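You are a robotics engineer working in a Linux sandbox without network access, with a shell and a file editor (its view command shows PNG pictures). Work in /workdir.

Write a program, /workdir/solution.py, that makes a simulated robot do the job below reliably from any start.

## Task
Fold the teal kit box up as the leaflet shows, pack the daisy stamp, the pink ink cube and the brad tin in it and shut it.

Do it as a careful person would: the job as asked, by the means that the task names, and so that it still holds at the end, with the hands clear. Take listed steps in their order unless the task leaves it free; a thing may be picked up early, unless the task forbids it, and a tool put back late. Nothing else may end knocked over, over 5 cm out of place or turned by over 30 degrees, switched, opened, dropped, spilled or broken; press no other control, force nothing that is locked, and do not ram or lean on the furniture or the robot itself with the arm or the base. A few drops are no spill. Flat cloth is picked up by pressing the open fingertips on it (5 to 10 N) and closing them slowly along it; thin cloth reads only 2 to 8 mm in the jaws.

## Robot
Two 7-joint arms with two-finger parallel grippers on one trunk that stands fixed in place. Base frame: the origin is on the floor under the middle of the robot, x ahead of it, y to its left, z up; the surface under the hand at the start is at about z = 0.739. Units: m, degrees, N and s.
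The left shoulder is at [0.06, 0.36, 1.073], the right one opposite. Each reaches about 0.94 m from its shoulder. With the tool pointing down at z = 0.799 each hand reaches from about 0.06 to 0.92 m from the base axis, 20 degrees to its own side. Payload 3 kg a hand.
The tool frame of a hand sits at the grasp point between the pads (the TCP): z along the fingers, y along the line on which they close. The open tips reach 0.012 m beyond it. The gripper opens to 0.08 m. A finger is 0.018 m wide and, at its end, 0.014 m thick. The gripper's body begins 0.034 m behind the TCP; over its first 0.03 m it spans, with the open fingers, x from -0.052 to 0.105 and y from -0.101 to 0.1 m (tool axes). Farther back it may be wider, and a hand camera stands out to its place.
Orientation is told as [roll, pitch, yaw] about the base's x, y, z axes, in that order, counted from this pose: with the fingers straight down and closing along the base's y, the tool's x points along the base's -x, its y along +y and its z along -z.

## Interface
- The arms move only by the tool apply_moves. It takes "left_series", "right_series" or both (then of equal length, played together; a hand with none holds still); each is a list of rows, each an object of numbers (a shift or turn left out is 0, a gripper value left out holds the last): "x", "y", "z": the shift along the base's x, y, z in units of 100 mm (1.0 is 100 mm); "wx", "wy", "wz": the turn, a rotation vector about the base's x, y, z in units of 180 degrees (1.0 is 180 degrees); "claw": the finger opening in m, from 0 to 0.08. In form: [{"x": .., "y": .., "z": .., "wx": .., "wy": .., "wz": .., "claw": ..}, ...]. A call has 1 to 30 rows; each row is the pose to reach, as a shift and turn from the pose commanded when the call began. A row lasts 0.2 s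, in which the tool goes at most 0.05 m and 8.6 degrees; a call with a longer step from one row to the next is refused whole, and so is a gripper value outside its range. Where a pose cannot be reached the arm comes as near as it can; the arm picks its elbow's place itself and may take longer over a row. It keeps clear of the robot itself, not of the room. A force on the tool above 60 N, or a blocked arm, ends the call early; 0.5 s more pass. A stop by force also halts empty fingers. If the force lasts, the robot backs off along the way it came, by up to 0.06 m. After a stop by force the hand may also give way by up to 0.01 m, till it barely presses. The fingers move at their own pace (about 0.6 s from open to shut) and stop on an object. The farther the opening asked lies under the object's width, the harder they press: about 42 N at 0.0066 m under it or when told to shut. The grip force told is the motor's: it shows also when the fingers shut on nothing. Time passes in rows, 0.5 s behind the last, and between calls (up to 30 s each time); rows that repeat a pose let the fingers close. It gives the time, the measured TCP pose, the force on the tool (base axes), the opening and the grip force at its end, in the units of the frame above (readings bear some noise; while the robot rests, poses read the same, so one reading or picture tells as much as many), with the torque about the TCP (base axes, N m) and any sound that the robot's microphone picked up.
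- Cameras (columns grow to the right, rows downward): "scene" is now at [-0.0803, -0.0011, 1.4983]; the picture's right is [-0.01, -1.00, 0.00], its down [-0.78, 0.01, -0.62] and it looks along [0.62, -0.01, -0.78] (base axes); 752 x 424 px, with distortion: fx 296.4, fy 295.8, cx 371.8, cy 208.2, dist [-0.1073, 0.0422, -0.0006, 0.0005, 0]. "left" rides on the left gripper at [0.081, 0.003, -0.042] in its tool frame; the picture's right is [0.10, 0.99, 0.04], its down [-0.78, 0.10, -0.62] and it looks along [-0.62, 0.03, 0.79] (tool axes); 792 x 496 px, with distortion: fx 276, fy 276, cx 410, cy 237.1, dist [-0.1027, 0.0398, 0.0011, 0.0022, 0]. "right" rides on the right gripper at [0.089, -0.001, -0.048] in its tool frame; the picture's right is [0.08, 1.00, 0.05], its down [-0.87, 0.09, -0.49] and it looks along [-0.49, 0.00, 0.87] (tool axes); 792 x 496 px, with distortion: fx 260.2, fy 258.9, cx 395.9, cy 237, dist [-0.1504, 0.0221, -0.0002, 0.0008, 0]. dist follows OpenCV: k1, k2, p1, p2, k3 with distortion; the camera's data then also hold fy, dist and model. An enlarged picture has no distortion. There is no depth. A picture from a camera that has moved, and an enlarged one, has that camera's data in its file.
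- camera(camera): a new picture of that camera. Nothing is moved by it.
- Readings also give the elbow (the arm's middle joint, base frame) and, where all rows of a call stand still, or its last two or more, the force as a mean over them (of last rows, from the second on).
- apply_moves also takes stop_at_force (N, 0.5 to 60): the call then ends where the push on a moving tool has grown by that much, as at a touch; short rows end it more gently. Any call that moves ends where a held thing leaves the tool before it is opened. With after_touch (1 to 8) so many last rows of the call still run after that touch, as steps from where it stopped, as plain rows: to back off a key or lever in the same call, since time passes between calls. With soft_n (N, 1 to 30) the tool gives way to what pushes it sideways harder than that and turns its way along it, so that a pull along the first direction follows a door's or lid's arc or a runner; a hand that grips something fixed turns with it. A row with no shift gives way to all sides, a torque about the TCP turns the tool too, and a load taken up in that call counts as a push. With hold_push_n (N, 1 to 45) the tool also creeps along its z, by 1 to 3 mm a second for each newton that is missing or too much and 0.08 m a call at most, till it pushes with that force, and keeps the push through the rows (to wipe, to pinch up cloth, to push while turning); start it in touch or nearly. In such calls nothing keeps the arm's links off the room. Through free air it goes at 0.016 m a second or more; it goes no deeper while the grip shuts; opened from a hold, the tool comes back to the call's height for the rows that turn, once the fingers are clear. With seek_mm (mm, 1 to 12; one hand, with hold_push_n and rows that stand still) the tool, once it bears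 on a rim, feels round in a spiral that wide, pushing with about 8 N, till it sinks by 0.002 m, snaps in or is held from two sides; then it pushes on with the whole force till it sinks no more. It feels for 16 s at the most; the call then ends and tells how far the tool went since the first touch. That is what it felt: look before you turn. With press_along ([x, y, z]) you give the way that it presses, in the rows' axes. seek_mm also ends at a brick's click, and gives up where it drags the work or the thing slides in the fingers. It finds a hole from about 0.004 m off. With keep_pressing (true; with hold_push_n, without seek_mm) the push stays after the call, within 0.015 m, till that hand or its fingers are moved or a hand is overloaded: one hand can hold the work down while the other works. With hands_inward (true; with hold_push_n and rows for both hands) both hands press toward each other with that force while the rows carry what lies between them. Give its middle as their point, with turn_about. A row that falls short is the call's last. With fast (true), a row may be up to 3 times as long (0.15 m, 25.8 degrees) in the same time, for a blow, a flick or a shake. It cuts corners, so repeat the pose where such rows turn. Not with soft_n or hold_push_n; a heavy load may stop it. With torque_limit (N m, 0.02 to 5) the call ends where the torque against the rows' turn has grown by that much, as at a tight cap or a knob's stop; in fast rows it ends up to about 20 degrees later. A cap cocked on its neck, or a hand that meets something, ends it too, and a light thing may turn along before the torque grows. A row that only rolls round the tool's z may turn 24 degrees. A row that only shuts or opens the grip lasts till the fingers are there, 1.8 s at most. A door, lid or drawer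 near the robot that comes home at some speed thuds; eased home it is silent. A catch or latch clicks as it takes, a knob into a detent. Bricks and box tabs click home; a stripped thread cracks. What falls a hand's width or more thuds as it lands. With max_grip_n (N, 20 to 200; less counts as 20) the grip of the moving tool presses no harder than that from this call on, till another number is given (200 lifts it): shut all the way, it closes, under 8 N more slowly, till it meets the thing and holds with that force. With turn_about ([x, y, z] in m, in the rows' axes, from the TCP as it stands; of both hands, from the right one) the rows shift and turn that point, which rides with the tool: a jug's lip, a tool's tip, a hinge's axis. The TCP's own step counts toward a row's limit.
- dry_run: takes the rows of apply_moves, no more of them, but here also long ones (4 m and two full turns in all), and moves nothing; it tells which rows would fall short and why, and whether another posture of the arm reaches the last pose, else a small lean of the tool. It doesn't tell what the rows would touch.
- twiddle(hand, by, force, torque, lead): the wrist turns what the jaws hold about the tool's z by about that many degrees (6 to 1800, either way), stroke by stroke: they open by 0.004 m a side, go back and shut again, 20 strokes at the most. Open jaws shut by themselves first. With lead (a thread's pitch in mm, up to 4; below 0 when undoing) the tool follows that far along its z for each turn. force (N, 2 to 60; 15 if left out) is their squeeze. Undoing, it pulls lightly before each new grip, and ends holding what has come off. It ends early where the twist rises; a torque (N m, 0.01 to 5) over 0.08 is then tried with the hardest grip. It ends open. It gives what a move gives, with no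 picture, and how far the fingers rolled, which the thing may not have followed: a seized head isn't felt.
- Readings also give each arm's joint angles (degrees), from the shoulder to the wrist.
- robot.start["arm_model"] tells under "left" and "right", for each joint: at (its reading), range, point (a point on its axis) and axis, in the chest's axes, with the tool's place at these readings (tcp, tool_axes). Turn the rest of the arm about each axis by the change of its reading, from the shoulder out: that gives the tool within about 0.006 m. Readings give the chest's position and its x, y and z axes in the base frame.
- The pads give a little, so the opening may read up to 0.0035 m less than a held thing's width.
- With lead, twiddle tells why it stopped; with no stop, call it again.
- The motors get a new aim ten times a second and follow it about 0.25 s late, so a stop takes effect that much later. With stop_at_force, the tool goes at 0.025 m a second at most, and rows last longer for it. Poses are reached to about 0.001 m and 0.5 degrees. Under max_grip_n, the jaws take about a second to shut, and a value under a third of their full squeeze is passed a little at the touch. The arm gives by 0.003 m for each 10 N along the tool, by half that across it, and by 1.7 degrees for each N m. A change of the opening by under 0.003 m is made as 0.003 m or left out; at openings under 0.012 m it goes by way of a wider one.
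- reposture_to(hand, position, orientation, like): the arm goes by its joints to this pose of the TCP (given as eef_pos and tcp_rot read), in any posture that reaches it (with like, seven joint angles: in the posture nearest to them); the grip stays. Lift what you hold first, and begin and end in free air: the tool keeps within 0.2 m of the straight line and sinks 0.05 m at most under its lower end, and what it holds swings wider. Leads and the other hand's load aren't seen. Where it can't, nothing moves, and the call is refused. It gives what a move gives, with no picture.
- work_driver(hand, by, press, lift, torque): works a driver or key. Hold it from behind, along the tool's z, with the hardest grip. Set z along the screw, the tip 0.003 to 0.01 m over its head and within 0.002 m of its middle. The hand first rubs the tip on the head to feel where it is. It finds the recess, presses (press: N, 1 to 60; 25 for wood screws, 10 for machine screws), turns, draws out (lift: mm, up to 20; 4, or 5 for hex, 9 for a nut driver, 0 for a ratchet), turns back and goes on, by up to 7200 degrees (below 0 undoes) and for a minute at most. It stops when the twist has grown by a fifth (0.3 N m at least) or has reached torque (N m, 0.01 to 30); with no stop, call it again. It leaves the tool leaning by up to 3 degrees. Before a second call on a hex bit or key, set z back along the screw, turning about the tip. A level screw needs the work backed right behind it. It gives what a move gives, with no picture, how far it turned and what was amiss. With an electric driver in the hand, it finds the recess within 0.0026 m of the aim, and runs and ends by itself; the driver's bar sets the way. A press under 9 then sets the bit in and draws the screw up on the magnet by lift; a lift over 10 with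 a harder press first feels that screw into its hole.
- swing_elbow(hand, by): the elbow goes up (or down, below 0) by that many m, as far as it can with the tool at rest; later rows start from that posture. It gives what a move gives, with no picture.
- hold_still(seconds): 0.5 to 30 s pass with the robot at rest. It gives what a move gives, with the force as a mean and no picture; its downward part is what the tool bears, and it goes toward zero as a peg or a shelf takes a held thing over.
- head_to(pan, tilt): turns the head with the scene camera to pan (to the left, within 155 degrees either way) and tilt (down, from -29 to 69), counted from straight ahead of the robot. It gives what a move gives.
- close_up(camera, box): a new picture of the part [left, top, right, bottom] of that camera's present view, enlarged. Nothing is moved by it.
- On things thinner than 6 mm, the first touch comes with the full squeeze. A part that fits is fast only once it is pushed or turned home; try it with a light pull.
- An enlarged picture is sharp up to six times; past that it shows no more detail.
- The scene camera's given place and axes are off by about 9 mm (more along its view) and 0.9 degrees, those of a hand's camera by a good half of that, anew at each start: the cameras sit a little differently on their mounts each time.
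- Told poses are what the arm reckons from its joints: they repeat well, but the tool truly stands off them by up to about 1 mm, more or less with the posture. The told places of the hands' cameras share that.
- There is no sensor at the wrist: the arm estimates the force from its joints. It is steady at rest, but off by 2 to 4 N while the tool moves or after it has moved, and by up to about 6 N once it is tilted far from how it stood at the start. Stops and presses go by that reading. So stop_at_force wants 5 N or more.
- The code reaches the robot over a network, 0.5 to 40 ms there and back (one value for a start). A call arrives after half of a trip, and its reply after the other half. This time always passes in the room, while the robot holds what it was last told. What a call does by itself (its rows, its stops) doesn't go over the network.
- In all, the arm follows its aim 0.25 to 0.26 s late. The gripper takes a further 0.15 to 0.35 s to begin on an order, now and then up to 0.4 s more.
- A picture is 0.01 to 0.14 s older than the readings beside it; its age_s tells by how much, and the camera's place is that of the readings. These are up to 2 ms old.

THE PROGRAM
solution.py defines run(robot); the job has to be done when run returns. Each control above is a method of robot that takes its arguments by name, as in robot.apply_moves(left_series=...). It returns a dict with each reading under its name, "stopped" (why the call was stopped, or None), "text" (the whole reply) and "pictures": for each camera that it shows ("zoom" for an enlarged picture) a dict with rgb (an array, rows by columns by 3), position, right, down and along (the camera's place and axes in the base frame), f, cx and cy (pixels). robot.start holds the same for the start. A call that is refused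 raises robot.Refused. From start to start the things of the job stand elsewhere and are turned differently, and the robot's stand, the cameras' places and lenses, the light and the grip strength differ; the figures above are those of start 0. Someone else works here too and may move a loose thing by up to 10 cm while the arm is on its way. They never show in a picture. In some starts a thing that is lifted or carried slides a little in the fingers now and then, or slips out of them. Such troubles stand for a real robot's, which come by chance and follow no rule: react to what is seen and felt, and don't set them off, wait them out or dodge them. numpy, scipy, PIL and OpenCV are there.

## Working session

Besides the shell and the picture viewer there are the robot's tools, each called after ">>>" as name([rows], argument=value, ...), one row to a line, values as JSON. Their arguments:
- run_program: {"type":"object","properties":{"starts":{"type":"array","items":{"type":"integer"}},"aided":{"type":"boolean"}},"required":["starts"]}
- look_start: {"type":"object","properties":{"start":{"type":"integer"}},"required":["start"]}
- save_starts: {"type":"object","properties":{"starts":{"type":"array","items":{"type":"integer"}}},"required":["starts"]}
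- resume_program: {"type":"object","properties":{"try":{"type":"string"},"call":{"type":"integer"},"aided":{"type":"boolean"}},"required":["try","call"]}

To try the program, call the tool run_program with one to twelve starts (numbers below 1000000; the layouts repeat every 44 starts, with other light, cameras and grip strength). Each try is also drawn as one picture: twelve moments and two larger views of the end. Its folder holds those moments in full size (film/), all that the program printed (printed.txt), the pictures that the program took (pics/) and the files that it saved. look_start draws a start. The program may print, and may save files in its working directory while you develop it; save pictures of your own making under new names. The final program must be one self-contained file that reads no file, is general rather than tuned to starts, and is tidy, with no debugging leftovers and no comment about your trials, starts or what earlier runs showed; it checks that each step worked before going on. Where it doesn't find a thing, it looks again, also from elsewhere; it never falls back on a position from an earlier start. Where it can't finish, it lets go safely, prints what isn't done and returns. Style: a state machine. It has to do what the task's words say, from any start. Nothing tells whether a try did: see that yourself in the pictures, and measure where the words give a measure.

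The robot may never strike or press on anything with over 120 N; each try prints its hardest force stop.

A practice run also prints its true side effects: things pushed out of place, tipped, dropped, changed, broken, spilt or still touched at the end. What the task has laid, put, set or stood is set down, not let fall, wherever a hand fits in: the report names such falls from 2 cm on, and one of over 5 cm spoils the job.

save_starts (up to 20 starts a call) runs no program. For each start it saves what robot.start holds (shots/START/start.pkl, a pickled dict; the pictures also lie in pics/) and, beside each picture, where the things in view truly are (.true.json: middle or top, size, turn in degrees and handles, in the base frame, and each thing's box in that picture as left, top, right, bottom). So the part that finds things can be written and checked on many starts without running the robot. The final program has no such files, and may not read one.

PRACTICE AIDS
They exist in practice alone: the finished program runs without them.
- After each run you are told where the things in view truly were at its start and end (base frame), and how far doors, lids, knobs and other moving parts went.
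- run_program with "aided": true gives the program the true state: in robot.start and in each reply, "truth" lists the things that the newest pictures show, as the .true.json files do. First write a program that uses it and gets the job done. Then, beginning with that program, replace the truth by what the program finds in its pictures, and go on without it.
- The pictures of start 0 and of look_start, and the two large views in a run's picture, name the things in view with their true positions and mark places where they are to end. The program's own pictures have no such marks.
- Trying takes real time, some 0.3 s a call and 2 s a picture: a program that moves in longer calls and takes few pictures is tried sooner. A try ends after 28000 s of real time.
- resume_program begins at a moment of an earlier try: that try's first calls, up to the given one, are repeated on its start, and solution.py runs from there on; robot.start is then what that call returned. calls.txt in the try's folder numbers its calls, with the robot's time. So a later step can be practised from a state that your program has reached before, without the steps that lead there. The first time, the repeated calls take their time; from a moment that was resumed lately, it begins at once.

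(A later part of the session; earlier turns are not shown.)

```bash
cd /workdir; cat src/g_bench.py src/h_job.py
```

```text
# ---------------------------------------------------------------------------------------------- the workbench

ROUGH_TABLE_HEIGHT = 739.0
TRAVEL_HEIGHT = 215.0
WHEN_LOCKED = {"top": 86, "inner": 94, "left side": 89, "right side": 89, **dict.fromkeys(FRONT_EARS, 90)}


class Bench:
    """Keeps track of the box and moves the hands about it. Poses are given in the box frame."""

    def __init__(self, robot):
        self.arms = Arms(robot)
        self.mounts = {camera: np.zeros(6) for camera in ("scene", *SIDE)}
        self.box, self.doubted = flat_blank(500, 0, ROUGH_TABLE_HEIGHT, 0), flat_blank(0, 0, 0, 0)
        self.table = self.overview = None
        self.goods, self.packed = {}, set()

    @property
    def locked(self):
        return self.arms.clicks >= 2

    def world(self, pose):
        return compose(box_frame(self.box), pose)

    def local(self, pose):
        origin, axes = box_frame(self.box)
        return (pose[0] - origin) @ axes, axes.T @ pose[1]

    def go(self, hand, path, gap=None, **options):
        path = path if isinstance(path, list) else [path]
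        return self.arms.move({hand: [self.world(pose) for pose in path]}, {hand: gap}, **options)

    def approach(self, hand, pose, gap, work=()):
        """Comes down to the pose from high on the hand's own side, in a posture that suits the work."""
        poses = [self.world(each) for each in (pose, *work)]
        self.arms.take_posture(hand, self.above(hand, poses[0]), [*poses, self.above(hand, poses[-1])])
        try:
            self.go(hand, pose, gap)
        except OutOfReach:
            self.arms.take_posture(hand, poses[0], poses[1:], within=80)

    def above(self, hand, pose):
        (x, y, z), axes = pose
        return self.roomy(hand, np.array([x, y - 55 * SIDE[hand], max(z, self.box["z"] + TRAVEL_HEIGHT)]), axes)

    def roomy(self, hand, place, axes):
        """The pose in free air, moved away from the wall and from the hand's own shoulder where these are near."""
        place = place + [0, max(170 - self.arms.off_wall(place), 0), 0]
        ahead, aside, _ = place - 200 * axes[:, 2] - self.arms.shoulder[hand]
        return place + [max(np.sqrt(max(360**2 - aside**2, 0)) - ahead, 0), 0, 0], axes

    def rise(self, *hands):
        """Lifts the hands straight up and then aside; where an arm runs out of reach up there, it goes by its joints."""
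        paths = {}
        for hand in hands:
            self.arms.swept.pop(hand, None)
            pose = self.arms.pose(hand)
            way = self.box["z"] + TRAVEL_HEIGHT - pose[0][2]
            if way > 10:
                paths[hand] = [shifted(pose, way / 2 * UP), self.above(hand, pose)]
        try:
            self.arms.move(paths)
        except OutOfReach:
            if min(self.arms.pose(hand)[0][2] for hand in paths) < self.box["z"] + 105:
                raise
            for hand, path in paths.items():
                self.arms.take_posture(hand, path[-1])

    def release(self, hand):
        """Sets down what the hand holds, opens it and draws it away."""
        (place, axes), gap = self.arms.pose(hand), self.arms.gap(hand)
        if self.arms.reading[f"{hand}_grip_force"] > 8 and gap > 1:
            if 25 < gap < 56:
                self.arms.lower(hand, (np.append(place[:2], self.box["z"] + 16), axes))
            self.arms.grip(hand, min(gap + 14, 80))
        if place[2] < self.box["z"] + 180:
            with contextlib.suppress(OutOfReach):
                self.arms.move({hand: shifted(self.arms.pose(hand), 25 * (UP - axes[:, 2]))}, step=8)

    def let_go(self):
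        """Frees both hands. One that pins the card down goes last, unless it is in the other's way."""
        hands = sorted(SIDE, key=lambda hand: self.arms.force(hand)[2])
        try:
            self.release(hands[0])
            self.release(hands[1])
        except Setback:
            self.release(hands[1])
            self.rise(hands[1])
            self.release(hands[0])
        self.rise(*SIDE)

    def park(self, *hands):
        self.rise(*hands)
        for hand in hands:
            self.arms.take_posture(hand, (np.array([480, -450 * SIDE[hand], self.box["z"] + 280]), tool(-130 * SIDE[hand])))

    def feel(self, hand, pose, leeway=3):
        """How much higher than the pose the hand meets something firm."""
        self.go(hand, shifted(pose, leeway * UP), step=25)
        for depth in range(6 - leeway, 7 + leeway, 3):
            self.go(hand, shifted(pose, -depth * UP), step=1)
            height = self.arms.pose(hand)[0][2] - self.world(pose)[0][2]
            if height + depth > 1.8 and self.arms.force(hand)[2] > 4:
                return height
        raise Setback(f"the {hand} hand felt nothing under it")

    def hold(self, hand, spot, axes, gap, force=28):
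        """Pins the card down at the spot; the push stays until the hand moves again."""
        pose = put_corner(np.add(spot, (0, 0, 7)), axes, -UP)
        self.approach(hand, shifted(pose, 75 * UP), gap, [pose])
        self.go(hand, pose, step=25)
        self.arms.press(hand, force, rows=5)
        if self.arms.pose(hand)[0][2] < self.world(pose)[0][2] - 8:
            raise Setback(f"the {hand} hand missed what it was to hold")

    def view(self, camera):
        return View(camera, self.arms.call("camera", camera=camera)["pictures"][camera], self.mounts[camera])

    def close_up(self, points):
        pixels = self.overview.project(points)
        frame = np.clip([pixels.min(0) - 22, pixels.max(0) + 22], 0, self.overview.size - 1).astype(int)
        reply = self.arms.call("close_up", camera="scene", box=frame.ravel().tolist())
        return View("scene", reply["pictures"]["zoom"], self.mounts["scene"])

    def view_all_round(self, twist=0, height=240):
        """Pictures of the box from the head and from both hands, which stand back on opposite sides of it."""
        corners = np.concatenate(panel_corners(self.box))
        middle = (corners.min(0) + corners.max(0)) / 2
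        self.rise(*SIDE)
        aside = {}
        for hand in sorted(SIDE, key=lambda h: SIDE[h] * (middle - self.arms.pose(h)[0])[1]):
            camera = twist - 90 * SIDE[hand]
            x, y, _ = middle + (height - 20) * heading(camera)
            place = np.array([np.clip(x, 360, 660), y, self.box["z"] + height])
            aside[hand] = self.roomy(hand, place - [0, 110 * SIDE[hand], 0], tool(camera))
            self.arms.take_posture(hand, self.roomy(hand, place, tool(camera)), [aside[hand]])
        self.arms.move(dict(self.arms.aim), dict.fromkeys(SIDE, 80))
        self.arms.wait(0.5)
        views = [self.close_up(corners), self.view("left"), self.view("right")]
        self.arms.move(aside)
        return views

    def survey(self, *creases):
        """Measures where the box is and how far the creases are folded."""
        if self.locked:
            self.box.update(WHEN_LOCKED)
        hidden = FRONT_EARS * int(self.box["front"] > 25) + ("top",) * self.locked
        creases = tuple(name for name in creases if name not in hidden)
        for doubtful in ((), REAR, ("front", *REAR)):
            views = self.view_all_round()
            box = measure_box(views, self.box, tuple(dict.fromkeys(creases + doubtful)))
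            if overlap(views, box) > 0.8 and edge_support(views, box) > 0.55:
                self.box = box
                return
            self.box = search_box(self.view("scene"), box)
        raise Setback("the box is not to be made out")

    def glance(self, hand):
        """Checks from where the hand hovers that the box is still in its place, and follows a small shift.

        A place that was doubted before has since been borne out by a survey.
        """
        self.arms.wait(0.5)
        views = [self.view(hand)]
        box = fit_edges(views, self.box, spans=(14, 7, 4), slack=0.1)
        if edge_support(views, box) > 0.25:
            self.box = box if apart(box, self.box) > 5 else self.box
        elif apart(self.box, self.doubted) > 6:
            self.doubted = dict(self.box)
            raise Setback("the box seems to have been moved")

    def look_round(self):
        """Finds the blank and the table, feels its height and calibrates the cameras on the blank's outline."""
        self.park(*SIDE)
        self.overview = self.view("scene")
        self.box = search_box(self.overview, self.box)
        if overlap([self.overview], self.box) < 0.7:
            self.arms.call("head_to", pan=-10, tilt=50)
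            raise Setback("the flat box is not in sight")
        middle = put((0, 0, 2 * HALF_CARD), tool(-120 - self.box["yaw"]))
        self.approach("right", shifted(middle, 80 * UP), 0)
        self.box["z"] += self.feel("right", middle, leeway=25)
        views = [view for place in ((45, 215), (-45, 215), (0, 260)) for view in self.view_all_round(*place)]
        box = fit_edges(views, fit_silhouette(views, self.box), mounts=self.mounts, spans=(20, 12, 6, 3))
        if min(edge_support([view], box) for view in views) < 0.5:
            raise Setback("the pictures of the flat box do not agree")
        self.box = box
        self.overview.remount(self.mounts["scene"])
        self.table = Table(self.overview, search_box(self.overview, box))
        self.arms.wall = self.table.wall

    def way_to(self, site):
        return self.table.way_to(site, {**self.box, "tipped": False}, self.arms.shoulder)

    def slide_blank(self, site):
        """Slides the flat blank to the site under the fingertips of both hands, a part of a turn at a time."""
        for _ in range(6):
            places = self.way_to(site)
            if len(places) == 1:
                return
            places = places[np.abs(places[:, 2] - places[0, 2]) < 60]
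            across = -90 - (places[0, 2] + places[-1, 2]) / 2
            grips = {hand: put_corner(100 * s * heading(across) + 2 * UP, tool(across + 90 - 90 * s, 6), -UP)
                     for hand, s in SIDE.items()}
            for hand, pose in grips.items():
                self.approach(hand, shifted(pose, 70 * UP), 0, self.carried(pose, places))
            self.glance("left")
            for height, step in ((9, 25), (0, 2)):
                self.arms.move({hand: self.world(shifted(pose, height * UP)) for hand, pose in grips.items()}, step=step)
            self.steer(grips, places, step=5)
            self.survey()
        raise Setback("the blank would not slide into place")

    def moved(self, pose, place):
        """Where a pose comes to be when the box is taken to the place."""
        return self.local(compose(box_frame({**self.box, **dict(zip(PLACE, place))}), pose))

    def carried(self, pose, places):
        """A few of the poses that it passes when the box is taken along the places."""
        return [self.moved(pose, places[i]) for i in np.linspace(0, len(places) - 1, 5).astype(int)]

    def steer(self, grips, places, step=40):
        """Takes the box along the places with the hands that are on it."""
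        if len(places) > 1:
            paths = {hand: [self.world(self.moved(pose, place)) for place in places] for hand, pose in grips.items()}
            self.arms.move(paths, step=step)
            self.box.update(zip(PLACE, places[-1]))

    def pinch(self, grasp, work=()):
        """The right hand takes a wall of the box between its fingers."""
        self.park("left")
        self.approach("right", shifted(grasp, -105 * grasp[1][:, 2]), 40, [grasp, *work])
        self.glance("right")
        self.go("right", grasp, step=15)
        self.arms.grip("right", 0)
        if not 0.8 < self.arms.gap("right") < 14:
            raise Setback("the fingers missed the wall")

    def unpinch(self, grasp):
        self.arms.grip("right", 40)
        self.go("right", shifted(grasp, -60 * grasp[1][:, 2]), step=20)

    def drag_to(self, site):
        """Takes the half-folded box to the site by its right side."""
        places = self.way_to(site)
        if len(places) > 1:
            grasp = compose((np.array([86.5, 0, HALF_CARD]), ry(90 - self.box["right side"])), (34 * UP, tool(90)))
            self.pinch(grasp, self.carried(grasp, places))
            self.steer({"right": grasp}, places)
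            self.unpinch(grasp)
            self.survey()


# ---------------------------------------------------------------------------------------------- folding

SIDES_SITE = Site((-120, -100, -80), {hand: [(s * 130, 190), (s * 190, 0), (s * 74, -118)] for hand, s in SIDE.items()},
                  FLOOR + mirrored([(165, 0), (100, 230)]), mirrored([(175, 0)]))
FRONT_SITE = Site((-200, -175, -145), {"left": [(-52, -220), (-105, -110), (-52, -57)], "right": [(0, 180), (115, 0)]},
                  FLOOR + [(0, 140), (-52, -200)], [(-52, -210), (-52, -245)])
BACK_SITE = Site((-150, -135, -110), {"right": [(0, -68), (0, 300)]}, FLOOR + [(0, 200)], [(0, 400)])
LID_SITE = Site((-130, -105, -60), {"left": [(-80, 200), (-170, 212)], "right": [(170, 212), (45, 350), (0, -68)]},
                mirrored([(150, 212), (45, 320), (60, 0)]), mirrored([(162, 212), (45, 335)]) + [(45, 385)])
PACK_SITE = Site((-195, -183, -180), {"left": mirrored([(55, 0)]), "right": [(55, 300), (55, 200)]},
                 mirrored([(110, -100), (110, 100)]), [(0, 470), (0, -100)])
SPREAD = 34.0


def rising(angle):
    """The way that starts along the box's y and is turned up by the angle."""
    return np.array([0, cosd(angle), sind(angle)])


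def front_grasp(tilt=0.0):
    """The grasp on the front wall while the tray is tilted back about the back wall's crease."""
    return compose(pivot(BACK_HINGE, rx(-tilt)), (np.array([0, FRONT_Y, 30.0]), tool(0)))


def front_finger(point, lean=0.0, aside=0.0, inner=False):
    """Puts the outer or the inner edge of the left hand's leading fingertip at a point, in line with the left tab."""
    axes = rx(lean) @ tool(180, aside)
    edge = (-SPREAD / 2 if inner else SPREAD / 2 + FINGER) * np.sign(axes[1, 1])
    return put(np.add(point, (-52, 0, 0)), axes, (5 * (aside > 0), edge, TIP))


def on_inner_wall(front, top, far, off=HALF_CARD):
    """A point on the outside of the inner wall, with the front wall and the wall's top folded by these angles."""
    return (np.array([0, -71.6, HALF_CARD]) + 49.1 * rising(180 - front) + 6.7 * rising(180 - front - top / 2)
            + far * rising(180 - front - top) + off * rising(270 - front - top))


def on_lid(slope):
    """The open right hand pushes the lid, which rises at the slope; at last its rear finger backs the back wall."""
    wall, far = np.interp(slope, [30, 45, 90, 125], [30, 40, 70, 90]), np.interp(slope, [90, 128, 152, 180], [122, 85, 70, 73])
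    point = BACK_HINGE + WALL * rising(wall) + far * rising(slope) + HALF_CARD * rising(slope - 90)
    if slope < 152:
        lean = np.interp(slope, [40, 90, 128, 152], [25, 42, 42, 38])
    else:
        lean = np.degrees(np.arccos(min((73.6 - point[1]) / 80, 0.96)))
    return put(point, rx(-lean) @ tool(0), (0, np.interp(180 - slope - lean, [-6, 6], [40, 40 + FINGER]), TIP))


def on_flap(slope, fold):
    """The left fingertips on the outside of the flap, folded that far under the lid."""
    point = BACK_HINGE + WALL * UP + LID * rising(slope) + 28 * rising(slope + fold) + 5.5 * rising(slope + fold - 90)
    return put_corner(np.maximum(point, (0, -np.inf, 66)), tool(90, -58), (0, 1, 0))


class Folder(Bench):
    """The folds of the leaflet."""

    def catch_edge(self, hand, beside):
        """Sets the back of a finger firmly against a flat edge; beside gives its pose by distance and height."""
        self.go(hand, [beside(7, 40), beside(7, 4)], step=25)
        self.go(hand, [beside(5, 0.3), beside(-7, 0.3)], step=1.3)
        if length(self.arms.force(hand)[:2]) < 5:
            raise Setback("the finger did not catch the edge of the card")

    def crease(self, hand, name, along, top, holder, sideways=False):
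        """Folds a panel up from the table to the top angle and holds it there, so that the crease sets.

        The back of a finger first catches the panel's edge and lifts it; the finger then goes under it and pushes.
        """
        panel = PANELS[name]
        out = np.cross(UP, np.append(panel.axis, 0))
        hinge = np.append(panel.hinge, 0) + along * np.abs(np.append(panel.axis, 0))
        width = ((panel.outline - hinge) @ out).max()

        def back(far, height, lean=0.0):
            axes = turn(lean * np.cross(UP, out)) @ tool(0 if sideways else -90)
            return put_back(hinge + far * out + height * UP, axes, -out)

        def tip(far, height, lean=12.0):
            if sideways:
                return back(far, height, 0.8 * lean)
            return put_corner(hinge + far * out + height * UP, tool(bearing(out), lean), -out)

        def arc(angle, far, off):
            return far * cosd(angle) + off * sind(angle), HALF_CARD + far * sind(angle) - off * cosd(angle)

        def lifting(angle, short):
            return back(*arc(angle, width - short, 1.2), np.interp(angle, [0, 25, 70], [0, 3, 15]))

        def pushing(angle):
            lean, depth = np.interp(angle, [90, 130], [12, 26]), np.interp(angle, [50, 100], [8, 11])
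            far, height = np.add(arc(angle, width, HALF_CARD), arc(max(angle, 90 - lean), -depth, rounding))
            return tip(far, max(height - HALF_CARD, rounding + 3.5), lean)

        rounding, other = 0 if sideways else 4, HAND[-SIDE[hand]]
        self.arms.reserve(other, [self.world(put(*holder[:2]))])
        self.approach(hand, back(width + 8, 75), 0, [back(width, 0), tip(width, 8), pushing(top), tip(45, 75)])
        self.glance(hand)
        hinge = hinge + UP * self.feel(hand, back(width + 8, 0))
        self.go(hand, back(width + (8 if sideways else 30), 75))
        self.hold(other, *holder)
        self.box["lid"] = 0
        self.glance(hand)
        if self.box[name] < 22:
            self.catch_edge(hand, lambda off, height: back(width + off, height))
            self.go(hand, [lifting(min(angle, 60), 8.5) for angle in (2, 4, 7, *range(10, 86, 5))])
            self.go(hand, [lifting(48, 6), lifting(36, 2), lifting(28, -4), back(width + 10, 16)])
        self.go(hand, [tip(width + 10, 16), tip(width + 10, rounding + 6), tip(width + 10, rounding + 4)])
        self.go(hand, [tip(width + 5, rounding + 3.5), *map(pushing, np.linspace(18, top, 22))])
        self.arms.wait(8)
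        self.go(hand, [*map(pushing, np.linspace(top, 0.45 * top, 10)), tip(45, 75)])
        self.box[name] = 0.6 * top

    def raise_side(self, hand):
        s = SIDE[hand]
        if max(self.box["left side"], self.box["right side"]) < 10:
            self.slide_blank(SIDES_SITE)
        self.crease(hand, f"{hand} side", 0, 138, ((-25 * s, 0, 3), tool(90 + 90 * s, 10), 60))

    def turn_ears(self, hand):
        """Takes each ear of a side between the fingers and turns it far enough round to spring back square."""
        s, ends = SIDE[hand], {-1: f"{hand} front ear", 1: f"{hand} back ear"}
        lean = 90 - self.box[f"{hand} side"]

        def fork(e, angle, up=0):
            axes = ry(s * np.interp(angle, [0, 70, 140], [lean, 5, 0])) @ rz(s * e * angle)
            fingers = tool(90 - 90 * s - 90 * s * e, np.interp(angle, [20, 70], [10, 0]) * (e < 0))
            return compose((np.array([s * 86.5, e * 68.2, HALF_CARD]), axes), (np.array([0, e * 44, 40 + up]), fingers))

        if abs(wrap(self.box["yaw"] - SIDES_SITE.yaws[1])) > 35:
            self.drag_to(SIDES_SITE)
        self.hold(HAND[-s], (-96 * s, 190, 3), tool(90 + 90 * s, 16), 56, 24)
        for e, name in ends.items():
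            start = self.box[name]
            if start < 82:
                self.rise(hand)
                self.approach(hand, fork(e, start, 45), 36, [fork(e, 75), fork(e, 150)])
                self.glance(hand)
                self.go(hand, fork(e, start), step=20)
                self.arms.grip(hand, 5)
                self.go(hand, [fork(e, angle) for angle in np.linspace(start, 150, 24)])
                self.arms.wait(9)
                self.go(hand, [fork(e, angle) for angle in np.linspace(150, 88, 10)])
                self.arms.grip(hand, 30)
                self.go(hand, fork(e, 88, 50))
                self.box[name] = 88

    def lift_front(self):
        """Bends the far end of the front wall up from the table, so that a finger gets under it."""
        def lifting(front, far):
            return front_finger(on_inner_wall(front, min(20, 2 * front), far, 1.2) + ground * UP, front / 8)

        self.drag_to(FRONT_SITE)
        self.approach("left", front_finger((0, -186, 75)), SPREAD, [front_finger((0, -186, 0))])
        self.glance("left")
        ground = self.feel("left", front_finger((0, -186, 0)))
        self.go("left", front_finger((0, -186, 75)))
        self.hold("right", (0, 135, 3), tool(90, 12), 80)
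        self.glance("left")
        self.catch_edge("left", lambda off, height: front_finger((0, -178 - off, ground + height)))
        self.go("left", [lifting(min(front, 30), 42) for front in (0.6, 1.4, *np.arange(2.5, 43, 2.5))])
        self.go("left", [lifting(22, 45), lifting(15, 50), lifting(12, 56), front_finger((0, -188, 25))])
        self.box.update({"front": 2, "top": 9})

    def lock_front(self):
        """Raises the front wall, rolls it over the ears and presses its tabs into the slots.

        Meanwhile the right hand bears on the back ears and draws them together, which brings the sides upright.
        """
        def astride(y, height):
            return put((-50, y, height), tool(180))

        def rolling(front, top, off=HALF_CARD):
            lean = np.clip((front + top - 140) / 3, 0, 15)
            return front_finger(on_inner_wall(front, top, max(42 - 0.15 * front, 36.5), off), max(lean, 3), lean)

        if self.locked:
            self.arms.clicks = self.box["inner"] = 0
            self.survey("front", "top")
        self.drag_to(FRONT_SITE)
        start, rolled = self.box["front"], self.box["top"] + 12
        inside = [front_finger((0, -74, height), 15, 15, inner=True) for height in (36, 14)]
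        self.approach("left", front_finger((0, -188, 75)), SPREAD, [inside[-1], astride(-61, 10)])
        self.glance("left")
        self.hold("right", (0, 77, RIM - 1), tool(90, 10), 80, 20)
        self.arms.press("right", 28, gap=72, rows=6)
        if start < 25:
            self.go("left", [front_finger((0, *yz)) for yz in ((-188, 25), (-188, 8), (-185, 5), (-174, 5))], step=25)
            self.go("left", [rolling(a, max(min(25, 2 * a), 5 + a / 2)) for a in np.linspace(4, 90, 20)])
        else:
            self.go("left", [rolling(start, rolled, off) for off in (40, 15)], step=25)
            self.go("left", [rolling(a, max(rolled, 5 + a / 2)) for a in np.linspace(start, 90, 12)])
        self.go("left", [rolling(90, max(a, rolled)) for a in range(55, 96, 5)])
        self.go("left", inside, step=2)
        self.rise("right")
        self.go("left", astride(-74 + SPREAD / 2, 18), step=3, swing=4)
        self.go("left", astride(-61, 18), 25)
        self.go("left", astride(-61, 10), step=2)
        for height in (10, 3, 10, 3):
            self.go("left", astride(-66, height), 0, step=1)
            self.arms.grip("left", 0)
            if self.arms.gap("left") < 6:
                raise Setback("the front wall did not come up with the finger")
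            if self.arms.gap("left") < 11:
                self.arms.grip("left", 0, force=20)
                for force in (18, 31, 43):
                    if not self.locked:
                        self.arms.press("left", force, rows=7, keep=False)
                self.go("left", astride(-66, 8), step=3)
            self.arms.grip("left", 24)
            if self.locked:
                self.box["front"] = 90
                return
        self.go("left", astride(-50, 25), 60, step=3)
        raise Setback("the tabs did not click into their slots")

    def tilt_tray(self, start, end):
        self.go("right", [shifted(front_grasp(tilt), -0.7 * sind(tilt) * UP) for tilt in np.linspace(start, end, 18)])

    def raise_back(self):
        """Creases the back wall by standing the tray on it, and leaves the tray tilted, with the lid on the table."""
        places = self.way_to(BACK_SITE)
        self.pinch(front_grasp(), [self.moved(front_grasp(tilt), places[-1]) for tilt in (0, 45, 88)])
        self.steer({"right": front_grasp()}, places)
        self.tilt_tray(0, 88)
        self.arms.wait(8)
        self.tilt_tray(88, 0)
        self.box["back"] = 44
        self.steer({"right": front_grasp()}, self.way_to(LID_SITE))
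        self.tilt_tray(0, 44)
        self.box["tipped"] = True
        self.unpinch(front_grasp(44))

    def fold_wing(self, hand):
        s = SIDE[hand]
        self.crease(hand, f"{hand} wing", 212, 153, ((-35 * s, 200, 3), tool(90 + 90 * s, 12), 20))

    def fold_flap(self):
        self.crease("right", "flap", 48, 104, ((-40, 205, 3), tool(180, 12), 20), sideways=True)

    def set_upright(self):
        tilt = self.box["back"] * self.box["tipped"]
        places = self.way_to(PACK_SITE)
        self.pinch(front_grasp(tilt), self.carried(front_grasp(), places))
        self.tilt_tray(tilt, 0)
        self.box["tipped"] = False
        self.steer({"right": front_grasp()}, places)
        self.unpinch(front_grasp())

    def shut(self):
        """The left hand holds the tray and then tucks the flap in while the right hand brings the lid down."""
        def over_front(y, height):
            return put_corner((0, y, height), tool(90, -58), -UP)

        start, fold = self.box["back"] + self.box["lid"] - 8, min(self.box["flap"], 54) - 16
        self.hold("left", (0, FRONT_Y, RIM), tool(90, -58), 40, 18)
        self.approach("right", shifted(on_lid(start), (0, 35, 60)), 80, [on_lid(slope) for slope in (90, 150, 180)])
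        self.go("right", [shifted(on_lid(start), (0, 35, 0)), on_lid(start)], step=20)
        self.go("right", [on_lid(slope) for slope in np.linspace(start, 128, 16)])
        self.go("right", [on_lid(slope) for slope in np.linspace(128, 151, 12)])
        self.go("left", over_front(FRONT_Y, 64), step=3)
        self.go("left", [over_front(-125, 64), shifted(on_flap(151, fold), (0, -45, 8))], step=15)
        self.go("left", [on_flap(151, angle) for angle in np.linspace(fold, 108, 12)], step=6)
        self.arms.move({"right": [self.world(on_lid(slope)) for slope in (153, 156, 159)],
                        "left": [self.world(on_flap(slope, 108)) for slope in (153, 156, 159)]})
        if self.go("right", [on_lid(slope) for slope in (161, 164, 167, 170)], guard=18):
            self.go("right", on_lid(145), step=5)
            raise Setback("the flap did not go in")
        self.go("left", shifted(on_flap(159, 108), (0, -40, 10)))
        self.go("right", [on_lid(slope) for slope in np.linspace(170, 181, 7)], guard=25)
        self.arms.wait(8)
        self.go("right", shifted(on_lid(180), (0, 15, 80)), step=20)
        self.box.update({"back": 90, "lid": 90, "flap": 90, "left wing": 90, "right wing": 90})
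```

```bash
cd /workdir; cat src/i_pack.py src/j_run.py src/e_room.py src/f_goods.py
```

```text
# ---------------------------------------------------------------------------------------------- packing

Grasp = namedtuple("Grasp", "pose width outline")
TRAY = oblong(173, 137)
GRIP_HEIGHT, CARRY_LIFT, HOVER_LIFT, PLAY = 20.5, 57.0, 70.0, 14.0


class Job(Folder):
    """Adds the packing to the folds. The left hand packs."""

    def off_tray(self, points):
        return outside_by(flat(points), TRAY @ rz(self.box["yaw"]).T + box_frame(self.box)[0])

    def ground(self, place):
        """The point of the table, the board or the tray's floor under the place."""
        rise = BOARD_HEIGHT * (outside_by(flat(place), self.table.board) < 0) + 3 * (self.off_tray(place) < 0)
        return np.append(place[:2], self.box["z"] + rise)

    def look_for(self, name):
        """Looks down on the board, and from there on toward the box, until the good shows; notes all it sees."""
        board, box = self.ground(self.table.board.mean(0)), box_frame(self.box)[0]
        self.goods.pop(name, None)
        self.rise("left")
        for share, camera in ((0, 90), (0.4, 20), (0.9, 90), (-0.3, 45), (0, 135), (1.3, 45)):
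            spot = board + share * (box - board)
            self.arms.take_posture("left", self.roomy("left", *put(spot + 260 * UP, tool(camera, -27), (81, 0, -42))))
            self.arms.grip("left", 80)
            view = self.view("left")
            seen = {each: find_good(view, each, spot, 230) for each in GOODS if each not in self.packed}
            self.goods.update({each: found for each, found in seen.items() if found.score > 0.2})
            if name in self.goods:
                return
        raise Setback(f"the {name} is not in sight")

    def room(self, name, grasp, pose):
        """The room round the open fingers and the good between them if the grasp stood at the pose."""
        def pads(thick):
            pad = around(oblong(18, thick), 4) + [0, (grasp.width + PLAY + thick) / 2, 0]
            return np.r_[pad, -pad, around(grasp.outline, 5)] @ pose[1].T + pose[0]

        others = [outside_by(flat(pads(FINGER)), found.corners) for each, found in self.goods.items() if each != name]
        return np.concatenate([np.abs(self.off_tray(pads(26))) - 3, *others]).min()

    def slot(self, name, grasp):
        """The pose that sets the good down in the tray, with room round it and near its own slot."""
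        axes = tool(self.box["yaw"] + 180 * (grasp.pose[1][0, 0] > 0))
        spots = sorted(itertools.product(range(-60, 61, 4), range(-16, 17, 8)),
                       key=lambda spot: np.hypot(spot[0] - GOODS[name].slot, spot[1]))
        poses = [(self.world((np.append(spot, 3 + GRIP_HEIGHT), axes))[0], axes) for spot in spots]
        return max(poses, key=lambda pose: min(round(self.room(name, grasp, pose)), 4))

    def grasp(self, name, camera):
        found, axes = self.goods[name], tool(camera)
        outline = (found.corners - found.place) @ axes
        return Grasp((self.ground(found.place) + GRIP_HEIGHT * UP, axes), np.ptp(outline[:, 1]), outline)

    def choose_grasp(self, name):
        def merit(grasp):
            hand = np.array([(0, 105, 0), (0, -105, 0), (110, 0, 0)]) @ grasp.pose[1].T + grasp.pose[0]
            room = min(self.room(name, grasp._replace(outline=grasp.outline / 9), grasp.pose),
                       inside_by(flat(hand), [self.table.leaflet]).min())
            home = box_frame(self.box)[0], tool(self.box["yaw"] + 180 * (grasp.pose[1][0, 0] > 0))
            ease = self.arms.best_posture("left", [shifted(pose, HOVER_LIFT * UP) for pose in (grasp.pose, home)])[0]
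            return 3 * min(room, 8) + min(ease, 10) + ease / 10 + grasp.width / 4

        turns = range(0, 360, 90 if GOODS[name].turns > 1 else 20)
        return max((self.grasp(name, self.goods[name].yaw + angle) for angle in turns), key=merit)

    def check_below(self, name, place):
        """Finds the good exactly from where the left hand hovers over it."""
        self.arms.wait(0.5)
        self.goods[name] = find_good(self.view("left"), name, self.ground(place), 14)
        if self.goods[name].score < 0.2:
            raise Setback(f"the {name} is not under the hand")

    def pick(self, name):
        grasp = self.choose_grasp(name)
        hover, home = (self.local(shifted(pose, HOVER_LIFT * UP)) for pose in (grasp.pose, self.slot(name, grasp)))
        self.approach("left", hover, 80, [home])
        self.check_below(name, grasp.pose[0])
        camera = bearing(grasp.pose[1][:, 0])
        grasp = self.grasp(name, camera + wrap(4 * (self.goods[name].yaw - camera)) / 4 * (GOODS[name].turns > 1))
        self.arms.move({"left": shifted(grasp.pose, 22 * UP)}, {"left": grasp.width + PLAY}, step=15)
        if self.arms.lower("left", grasp.pose) > 4:
            raise Setback(f"the fingers met something on their way to the {name}")
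        self.arms.grip("left", 0)
        if not -14 < self.arms.gap("left") - grasp.width < 2:
            raise Setback(f"the fingers did not close squarely on the {name}")
        return grasp

    def set_down(self, name, grasp, pose):
        """Carries the good over the pose and lowers it until it stands. Tells whether it stood where it should."""
        self.arms.move({"left": [shifted(end, (self.box["z"] + 3 + GRIP_HEIGHT + CARRY_LIFT - end[0][2]) * UP)
                                 for end in (self.arms.pose("left"), pose)]}, step=30)
        above = self.arms.gap("left") > 15 and self.arms.lower("left", shifted(pose, -3 * UP))
        if self.arms.gap("left") < 15:
            raise Setback(f"the {name} slipped out of the fingers")
        if above > 13:
            return False
        self.arms.grip("left", grasp.width + PLAY - 3)
        self.arms.move({"left": shifted(pose, HOVER_LIFT * UP)}, step=15)
        return True

    def pack(self, name):
        self.park("right")
        self.look_for(name)
        grasp = self.pick(name)
        slot = self.slot(name, grasp)
        if not self.set_down(name, grasp, slot):
            self.set_down(name, grasp, grasp.pose)
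            raise Setback(f"something is in the way of the {name}")
        self.arms.grip("left", 80)
        self.check_below(name, slot[0])
        self.packed.add(name)


# ---------------------------------------------------------------------------------------------- the state machine

Step = namedtuple("Step", "action creases reached")
MOST_TRIES, MOST_SETBACKS = 6, 25
NO_WAY_BACK = ("turn the left ears in", "raise the back wall", "pack the daisy stamp")


def steps_of(job):
    """The steps in the leaflet's order: what is done, which creases are then measured, and when to go on."""
    def folding(action, least, *creases, also=()):
        return Step(action, creases + also, lambda: min(job.box[name] for name in creases) > least)

    def lifted():
        return job.box["front"] > 25 or on_inner_wall(job.box["front"], job.box["top"], 50)[2] > 9

    def shut():
        return job.box["back"] > 82 and job.box["back"] + job.box["lid"] > 174 and job.box["flap"] > 60

    return {
        "find the box": Step(job.look_round, (), lambda: job.table is not None),
        **{f"raise the {hand} side": folding(partial(job.raise_side, hand), 74, f"{hand} side") for hand in SIDE},
        **{f"turn the {hand} ears in": folding(partial(job.turn_ears, hand), 79, f"{hand} front ear",
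                                               f"{hand} back ear", also=(f"{hand} side",)) for hand in SIDE},
        "lift the front edge": Step(job.lift_front, ("front", "top"), lifted),
        "lock the front wall": Step(job.lock_front, ("front", "top", *BACK_EARS),
                                    lambda: job.locked and job.box["front"] > 75),
        "raise the back wall": Step(job.raise_back, REAR,
                                    lambda: job.box["back"] > 25 and (job.box["tipped"] or job.box["flap"] > 30)),
        **{f"fold the {hand} wing": folding(partial(job.fold_wing, hand), 84, f"{hand} wing", also=REAR)
           for hand in SIDE},
        "fold the flap": folding(job.fold_flap, 30, "flap", also=REAR),
        "set the tray upright": Step(job.set_upright, REAR, lambda: not job.box["tipped"]),
        **{f"pack the {name}": Step(partial(job.pack, name), (), lambda name=name: name in job.packed)
           for name in GOODS},
        "shut the lid": Step(job.shut, (*REAR, "flap"), shut),
    }


def run(robot):
    """Goes round the states act, check and choose; a setback leads by way of let go back to check."""
    job, tries, setbacks = Job(robot), Counter(), 0
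    steps = steps_of(job)
    undone, state = list(steps), "act"
    while state != "end":
        try:
            if state == "act":
                tries[undone[0]] += 1
                if undone[0] in NO_WAY_BACK:
                    steps = dict(itertools.dropwhile(lambda step: step[0] != undone[0], steps.items()))
                steps[undone[0]].action()
                state = "check"
            elif state == "let go":
                job.let_go()
                state = "check" if job.table else "choose"
            elif state == "check":
                job.survey(*steps[undone[0]].creases)
                state = "choose"
            elif state == "choose":
                undone = [name for name, step in steps.items() if not step.reached()]
                state = "act" if undone and tries[undone[0]] < MOST_TRIES else "stand back"
            else:
                job.let_go()
                job.park(*SIDE)
                state = "end"
        except Setback as setback:
            print(f"Setback in the state {state}: {setback}")
            setbacks += 1
            state = "end" if state == "stand back" else "let go" if setbacks < MOST_SETBACKS else "stand back"
    print(f"Not done: {', '.join(undone)}." if undone else "The box is folded, packed and shut.")
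# ---------------------------------------------------------------------------------------------- the table

Site = namedtuple("Site", "yaws wrists support sweep")
BOARD_SIZE, BOARD_HEIGHT = (97, 233), 6.0
FLOOR = PANELS["floor"].outline[:, :2].tolist()
MAP_STEP = 4


def warmth(rgb):
    return (rgb[..., 0] - rgb[..., 2]) / (rgb[..., 0] + rgb[..., 2] + 4)


def placed(points, places):
    """Points of the box frame as they lie on the table for each place (x, y, yaw)."""
    return flat(places)[..., None] + np.exp(1j * np.radians(places[..., 2:])) * flat(points)


def outside_by(spots, corners):
    """How far the spots lie outside a convex polygon."""
    corners = corners[:, :2] @ np.eye(2, 3)
    normals = edge_normals(corners)
    return -inside_by(spots, zip(bearing(normals.T), dot(normals, corners)))


def slide(start, end, count):
    """Places from start to end along which the middle of the card goes straight."""
    def middle(places):
        return 58 * np.stack([-sind(places[..., 2]), cosd(places[..., 2]), 0 * places[..., 2]], -1)

    way = np.linspace(start + middle(start), end + middle(end), count + 1)[1:]
    return way - middle(way)


class Table:
    """Where the table ends and what stands on it, as the head's camera sees it; chooses places to work at."""

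    def __init__(self, view, box):
        self.view, self.centre = view, box_frame(box)[0]
        self.outline = np.concatenate(panel_corners(box)) - self.centre
        self.grid = np.dstack(np.meshgrid(np.arange(100, 1200, MAP_STEP), np.arange(-900, 750, MAP_STEP), box["z"]))
        self.rgb = sample(view.rgb, view.project(self.grid))
        blank = np.ones(self.rgb.shape[:2], np.uint8)
        for corners in panel_corners(box):
            cv2.fillConvexPoly(blank, np.round((corners - self.grid[0, 0])[:, :2] / MAP_STEP).astype(np.int32), 0)
        self.off_blank = MAP_STEP * cv2.distanceTransform(blank, cv2.DIST_L2, 3)
        self.warmth = np.median(warmth(self.rgb)[(self.off_blank > 15) & (self.off_blank < 90)])
        self.front = self.find_edge(np.arange(156, 205, 1.0), np.arange(-500, 400, 15))
        behind = self.front[1] - self.centre @ heading(self.front[0])
        self.end = self.find_edge([self.front[0] + 90], np.arange(20, 550, 10) - behind)
        self.wall = self.end[0], self.end[1] + 30
        self.leaflet = self.find_leaflet()
        self.board = self.find_board()
        self.things = [self.board]

    def find_edge(self, ways, along):
        """The nearest straight line, seen from the blank in one of the ways, at which the wood ends."""
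        distances = np.arange((self.outline @ heading(np.mean(ways))).max() - 80, 850, 3)
        scores = []
        for way in ways:
            line = self.centre + distances[:, None, None] * heading(way) + along[:, None] * heading(way + 90)
            near, far = (sample(self.view.rgb, self.view.project(line + k * heading(way))) + 4 for k in (-7, 5))
            ratio = np.log(near / far)
            change = np.abs(ratio.mean(-1)) + 1.5 * np.ptp(ratio, axis=-1)
            scores.append((change.clip(0, 0.45) ** 2 * (warmth(near) > 0.6 * self.warmth) * ~is_teal(far)).mean(1))
        scores = np.array(scores)
        first = np.argmax(scores.max(0) > 0.6 * scores.max())
        way, far = np.unravel_index(np.argmax(scores[:, :first + 10]), scores[:, :first + 10].shape)
        return ways[way], distances[far] + self.centre @ heading(ways[way])

    def find_leaflet(self):
        """The leaflet stands a little in front of where its lowest teal drawings seem to lie on the table."""
        spots = flat(self.grid)
        depth = inside_by(spots, [self.front])
        drawn = is_teal(self.rgb) & (self.off_blank > 30) & (depth > 450) & (inside_by(spots, [self.end]) > 0)
        drawn = cv2.erode(drawn.astype(np.uint8), np.ones((5, 5), np.uint8)) > 0
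        if not drawn.any():
            raise Setback("the leaflet is not in sight")
        return self.front[0] + 180, depth[drawn].min() - 70 - self.front[1]

    def find_board(self):
        """The corners of the grey board."""
        on_table = inside_by(flat(self.grid), [self.front, self.end, self.leaflet]) > 0
        grey = (warmth(self.rgb) < self.warmth / 2 - 0.04) & on_table & (self.off_blank > 6)
        grey = cv2.morphologyEx(cv2.medianBlur(grey.astype(np.uint8), 3), cv2.MORPH_CLOSE, np.ones((6, 6), np.uint8))
        shapes = [cv2.minAreaRect(self.grid[part][:, :2].astype(np.float32)) for part in blobs(grey)]
        misfits = [length(np.sort(shape[1]) - BOARD_SIZE) for shape in shapes]
        if min(misfits, default=np.inf) > 90:
            raise Setback("the goods board is not in sight")
        return cv2.boxPoints(shapes[int(np.argmin(misfits))]).astype(float)

    def clearance(self, spots):
        """The room between the spots and the robot, the wall, the leaflet and whatever lies on the table."""
        room = inside_by(spots, [(180, -180), self.wall, self.leaflet])
        return np.min([room, *(outside_by(spots, corners) for corners in self.things)], 0)

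    def trouble(self, places, card, support):
        """Grows as the card comes near an obstacle or its points of support come near the table's edge."""
        room = self.clearance(placed(card, places)).min(-1)
        hold = inside_by(placed(support, places), [self.front, self.end]).min(-1)
        return (30 - room).clip(0) ** 2 + (20 - hold).clip(0) ** 2

    def way_to(self, site, box, shoulders):
        """The places that lead the box from where it is to the best one for the work, if moving it is worth while."""
        here = np.array([box["x"], box["y"], wrap(box["yaw"] + 150) - 150])
        yaws = np.arange(site.yaws[0], site.yaws[-1] + 1, 5)
        places = np.r_[[here], list(itertools.product(range(280, 760, 15), range(-450, 200, 15), yaws))]
        cost = self.trouble(places, np.r_[footprint(box), site.sweep], site.support)
        cost += ((places[:, 2] - site.yaws[1]) / 3) ** 2 + 1e4 * (np.abs(places[:, 2] - yaws.mean()) > np.ptp(yaws) / 2 + 4)
        for hand, wrists in site.wrists.items():
            far = np.abs(placed(wrists, places) - flat(shoulders[hand]))
            cost += ((far.max(1) - 660).clip(0) / 8) ** 2 + (far.max(1) - 750).clip(0) ** 2
            cost += ((360 - far.min(1)).clip(0) / 3) ** 2
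        away = length((places - here)[:, :2])
        cost += away / 4 + ((away - 170).clip(0) / 4) ** 2
        cost[0] -= 50
        return self.route(box, places[np.argmin(cost)]) if np.argmin(cost) else places[:1]

    def route(self, box, goal):
        """Places that lead the box to the goal, by way of a roomy spot to turn at where it needs one."""
        here, card = np.array([box["x"], box["y"], goal[2] + wrap(box["yaw"] - goal[2])]), footprint(box)
        spots = np.array(list(itertools.product(range(320, 720, 20), range(-480, 120, 20), [0])))
        turns = [spots + np.append(-58 * heading(yaw + 90)[:2], yaw) for yaw in (here[2], goal[2])]
        stops = np.stack(np.broadcast_arrays(here, *turns, goal))
        stops = np.concatenate([np.r_[[here], slide(here, goal, 3)][:, None], stops], 1)
        cost = sum(self.trouble(slide(a, b, 9), card, FLOOR).mean(0) * length(b - a) / 100 + length(b - a) / 4
                   for a, b in zip(stops, stops[1:]))
        stops = stops[:, np.argmin(cost)]
        legs = [slide(a, b, int(length((b - a) * [1, 1, 3]) / 14) + 1) for a, b in zip(stops, stops[1:])]
        return np.concatenate([stops[:1], *legs])


def footprint(box):
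    """Points all over what the card covers, in the box frame."""
    panels = panel_corners({**box, "x": 0, "y": 0, "yaw": 0})
    points = np.concatenate([around(corners[:, :2], 60) for corners in panels])
    return points[np.unique(np.round(points / 12), axis=0, return_index=True)[1]]


# ---------------------------------------------------------------------------------------------- seeing the goods

Good = namedtuple("Good", "slot shapes turns hue bright dull contrast")
Found = namedtuple("Found", "score place yaw corners")
GOOD_HEIGHT = 19.5


def oblong(long, wide):
    return np.array(mirrored([(long / 2, -wide / 2), (long / 2, wide / 2)])) @ np.eye(2, 3)


def disc(across):
    return np.array([across / 2 * heading(angle) for angle in range(0, 360, 10)])


# Each good has its slot in the tray and an outline. Its hue is stronger in one ring round its middle than in another.
GOODS = {
    "daisy stamp": Good(-53, [oblong(50 * k, 38 * k) for k in (0.95, 1, 1.05)], 180, (1, 1, -2), (0, 4), (7, 11), 0.5),
    "pink ink cube": Good(-1, [oblong(side, side) for side in range(32, 41, 2)], 90, (1, -2, 1), (10, 19), (30, 34), 0.3),
    "brad tin": Good(52, [disc(across) for across in range(40, 51, 2)], 1, (0, 1, 1), (12, 18), (22, 30), 0.25),
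}


def ring_mean(image, radii):
    far = np.hypot(*np.mgrid[-radii[1]:radii[1] + 1, -radii[1]:radii[1] + 1])
    ring = (far >= radii[0]) & (far <= radii[1])
    return cv2.filter2D(image, -1, ring / ring.sum())


def outline_match(edges, corners, foot):
    """How well the edges follow the outline of a top face, and that of the foot where it shows, at each pixel."""
    points = around(corners, 1)
    normals = edge_normals(points)
    shows = normals @ foot > 4
    points, normals = np.r_[points, points[shows] + foot], np.r_[normals, normals[shows]]
    half = int(np.abs(points[:, :2]).max()) + 1
    kernel = np.zeros((2 * half + 1, 2 * half + 1), np.complex64)
    np.add.at(kernel, tuple(np.round(points[:, 1::-1]).astype(int).T + half), flat(normals) ** 2)
    return (cv2.filter2D(edges.real, -1, kernel.real) + cv2.filter2D(edges.imag, -1, kernel.imag)) / len(points)


def find_good(view, name, near, reach):
    """The likeliest place of a good within reach of a point on the surface under it, with its largest outline."""
    good, span = GOODS[name], np.arange(-reach - 50, reach + 51)
    grid = np.dstack(np.meshgrid(span, span, 0)) + near
    pixels = view.project(grid + GOOD_HEIGHT * UP)
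    logs = np.log(cv2.GaussianBlur(sample(view.rgb, pixels), (0, 0), 0.7) + 12)
    edges = ((np.gradient(logs, axis=1) + 1j * np.gradient(logs, axis=0)) ** 2).sum(-1).astype(np.complex64)
    edges *= view.shows(pixels, 3) / (cv2.dilate(np.abs(edges), np.ones((5, 5), np.uint8)) + 0.002)
    hue = logs @ good.hue
    colour = ((ring_mean(hue, good.bright) - ring_mean(hue, good.dull)) / good.contrast).clip(0, 1)
    colour *= view.shows(pixels, 15) & (length(grid - near) <= reach)
    foot = (view.eye - near) * [1, 1, 0] * GOOD_HEIGHT / (view.eye - near)[2]
    found = []
    for shape, yaw in itertools.product(good.shapes, range(0, good.turns, 3)):
        scores = outline_match(edges, shape @ rz(yaw).T, foot) * colour
        place = grid.reshape(-1, 3)[scores.argmax()]
        found.append(Found(scores.max(), place, yaw, place + good.shapes[-1] @ rz(yaw).T))
    return max(found, key=lambda each: each.score)
```

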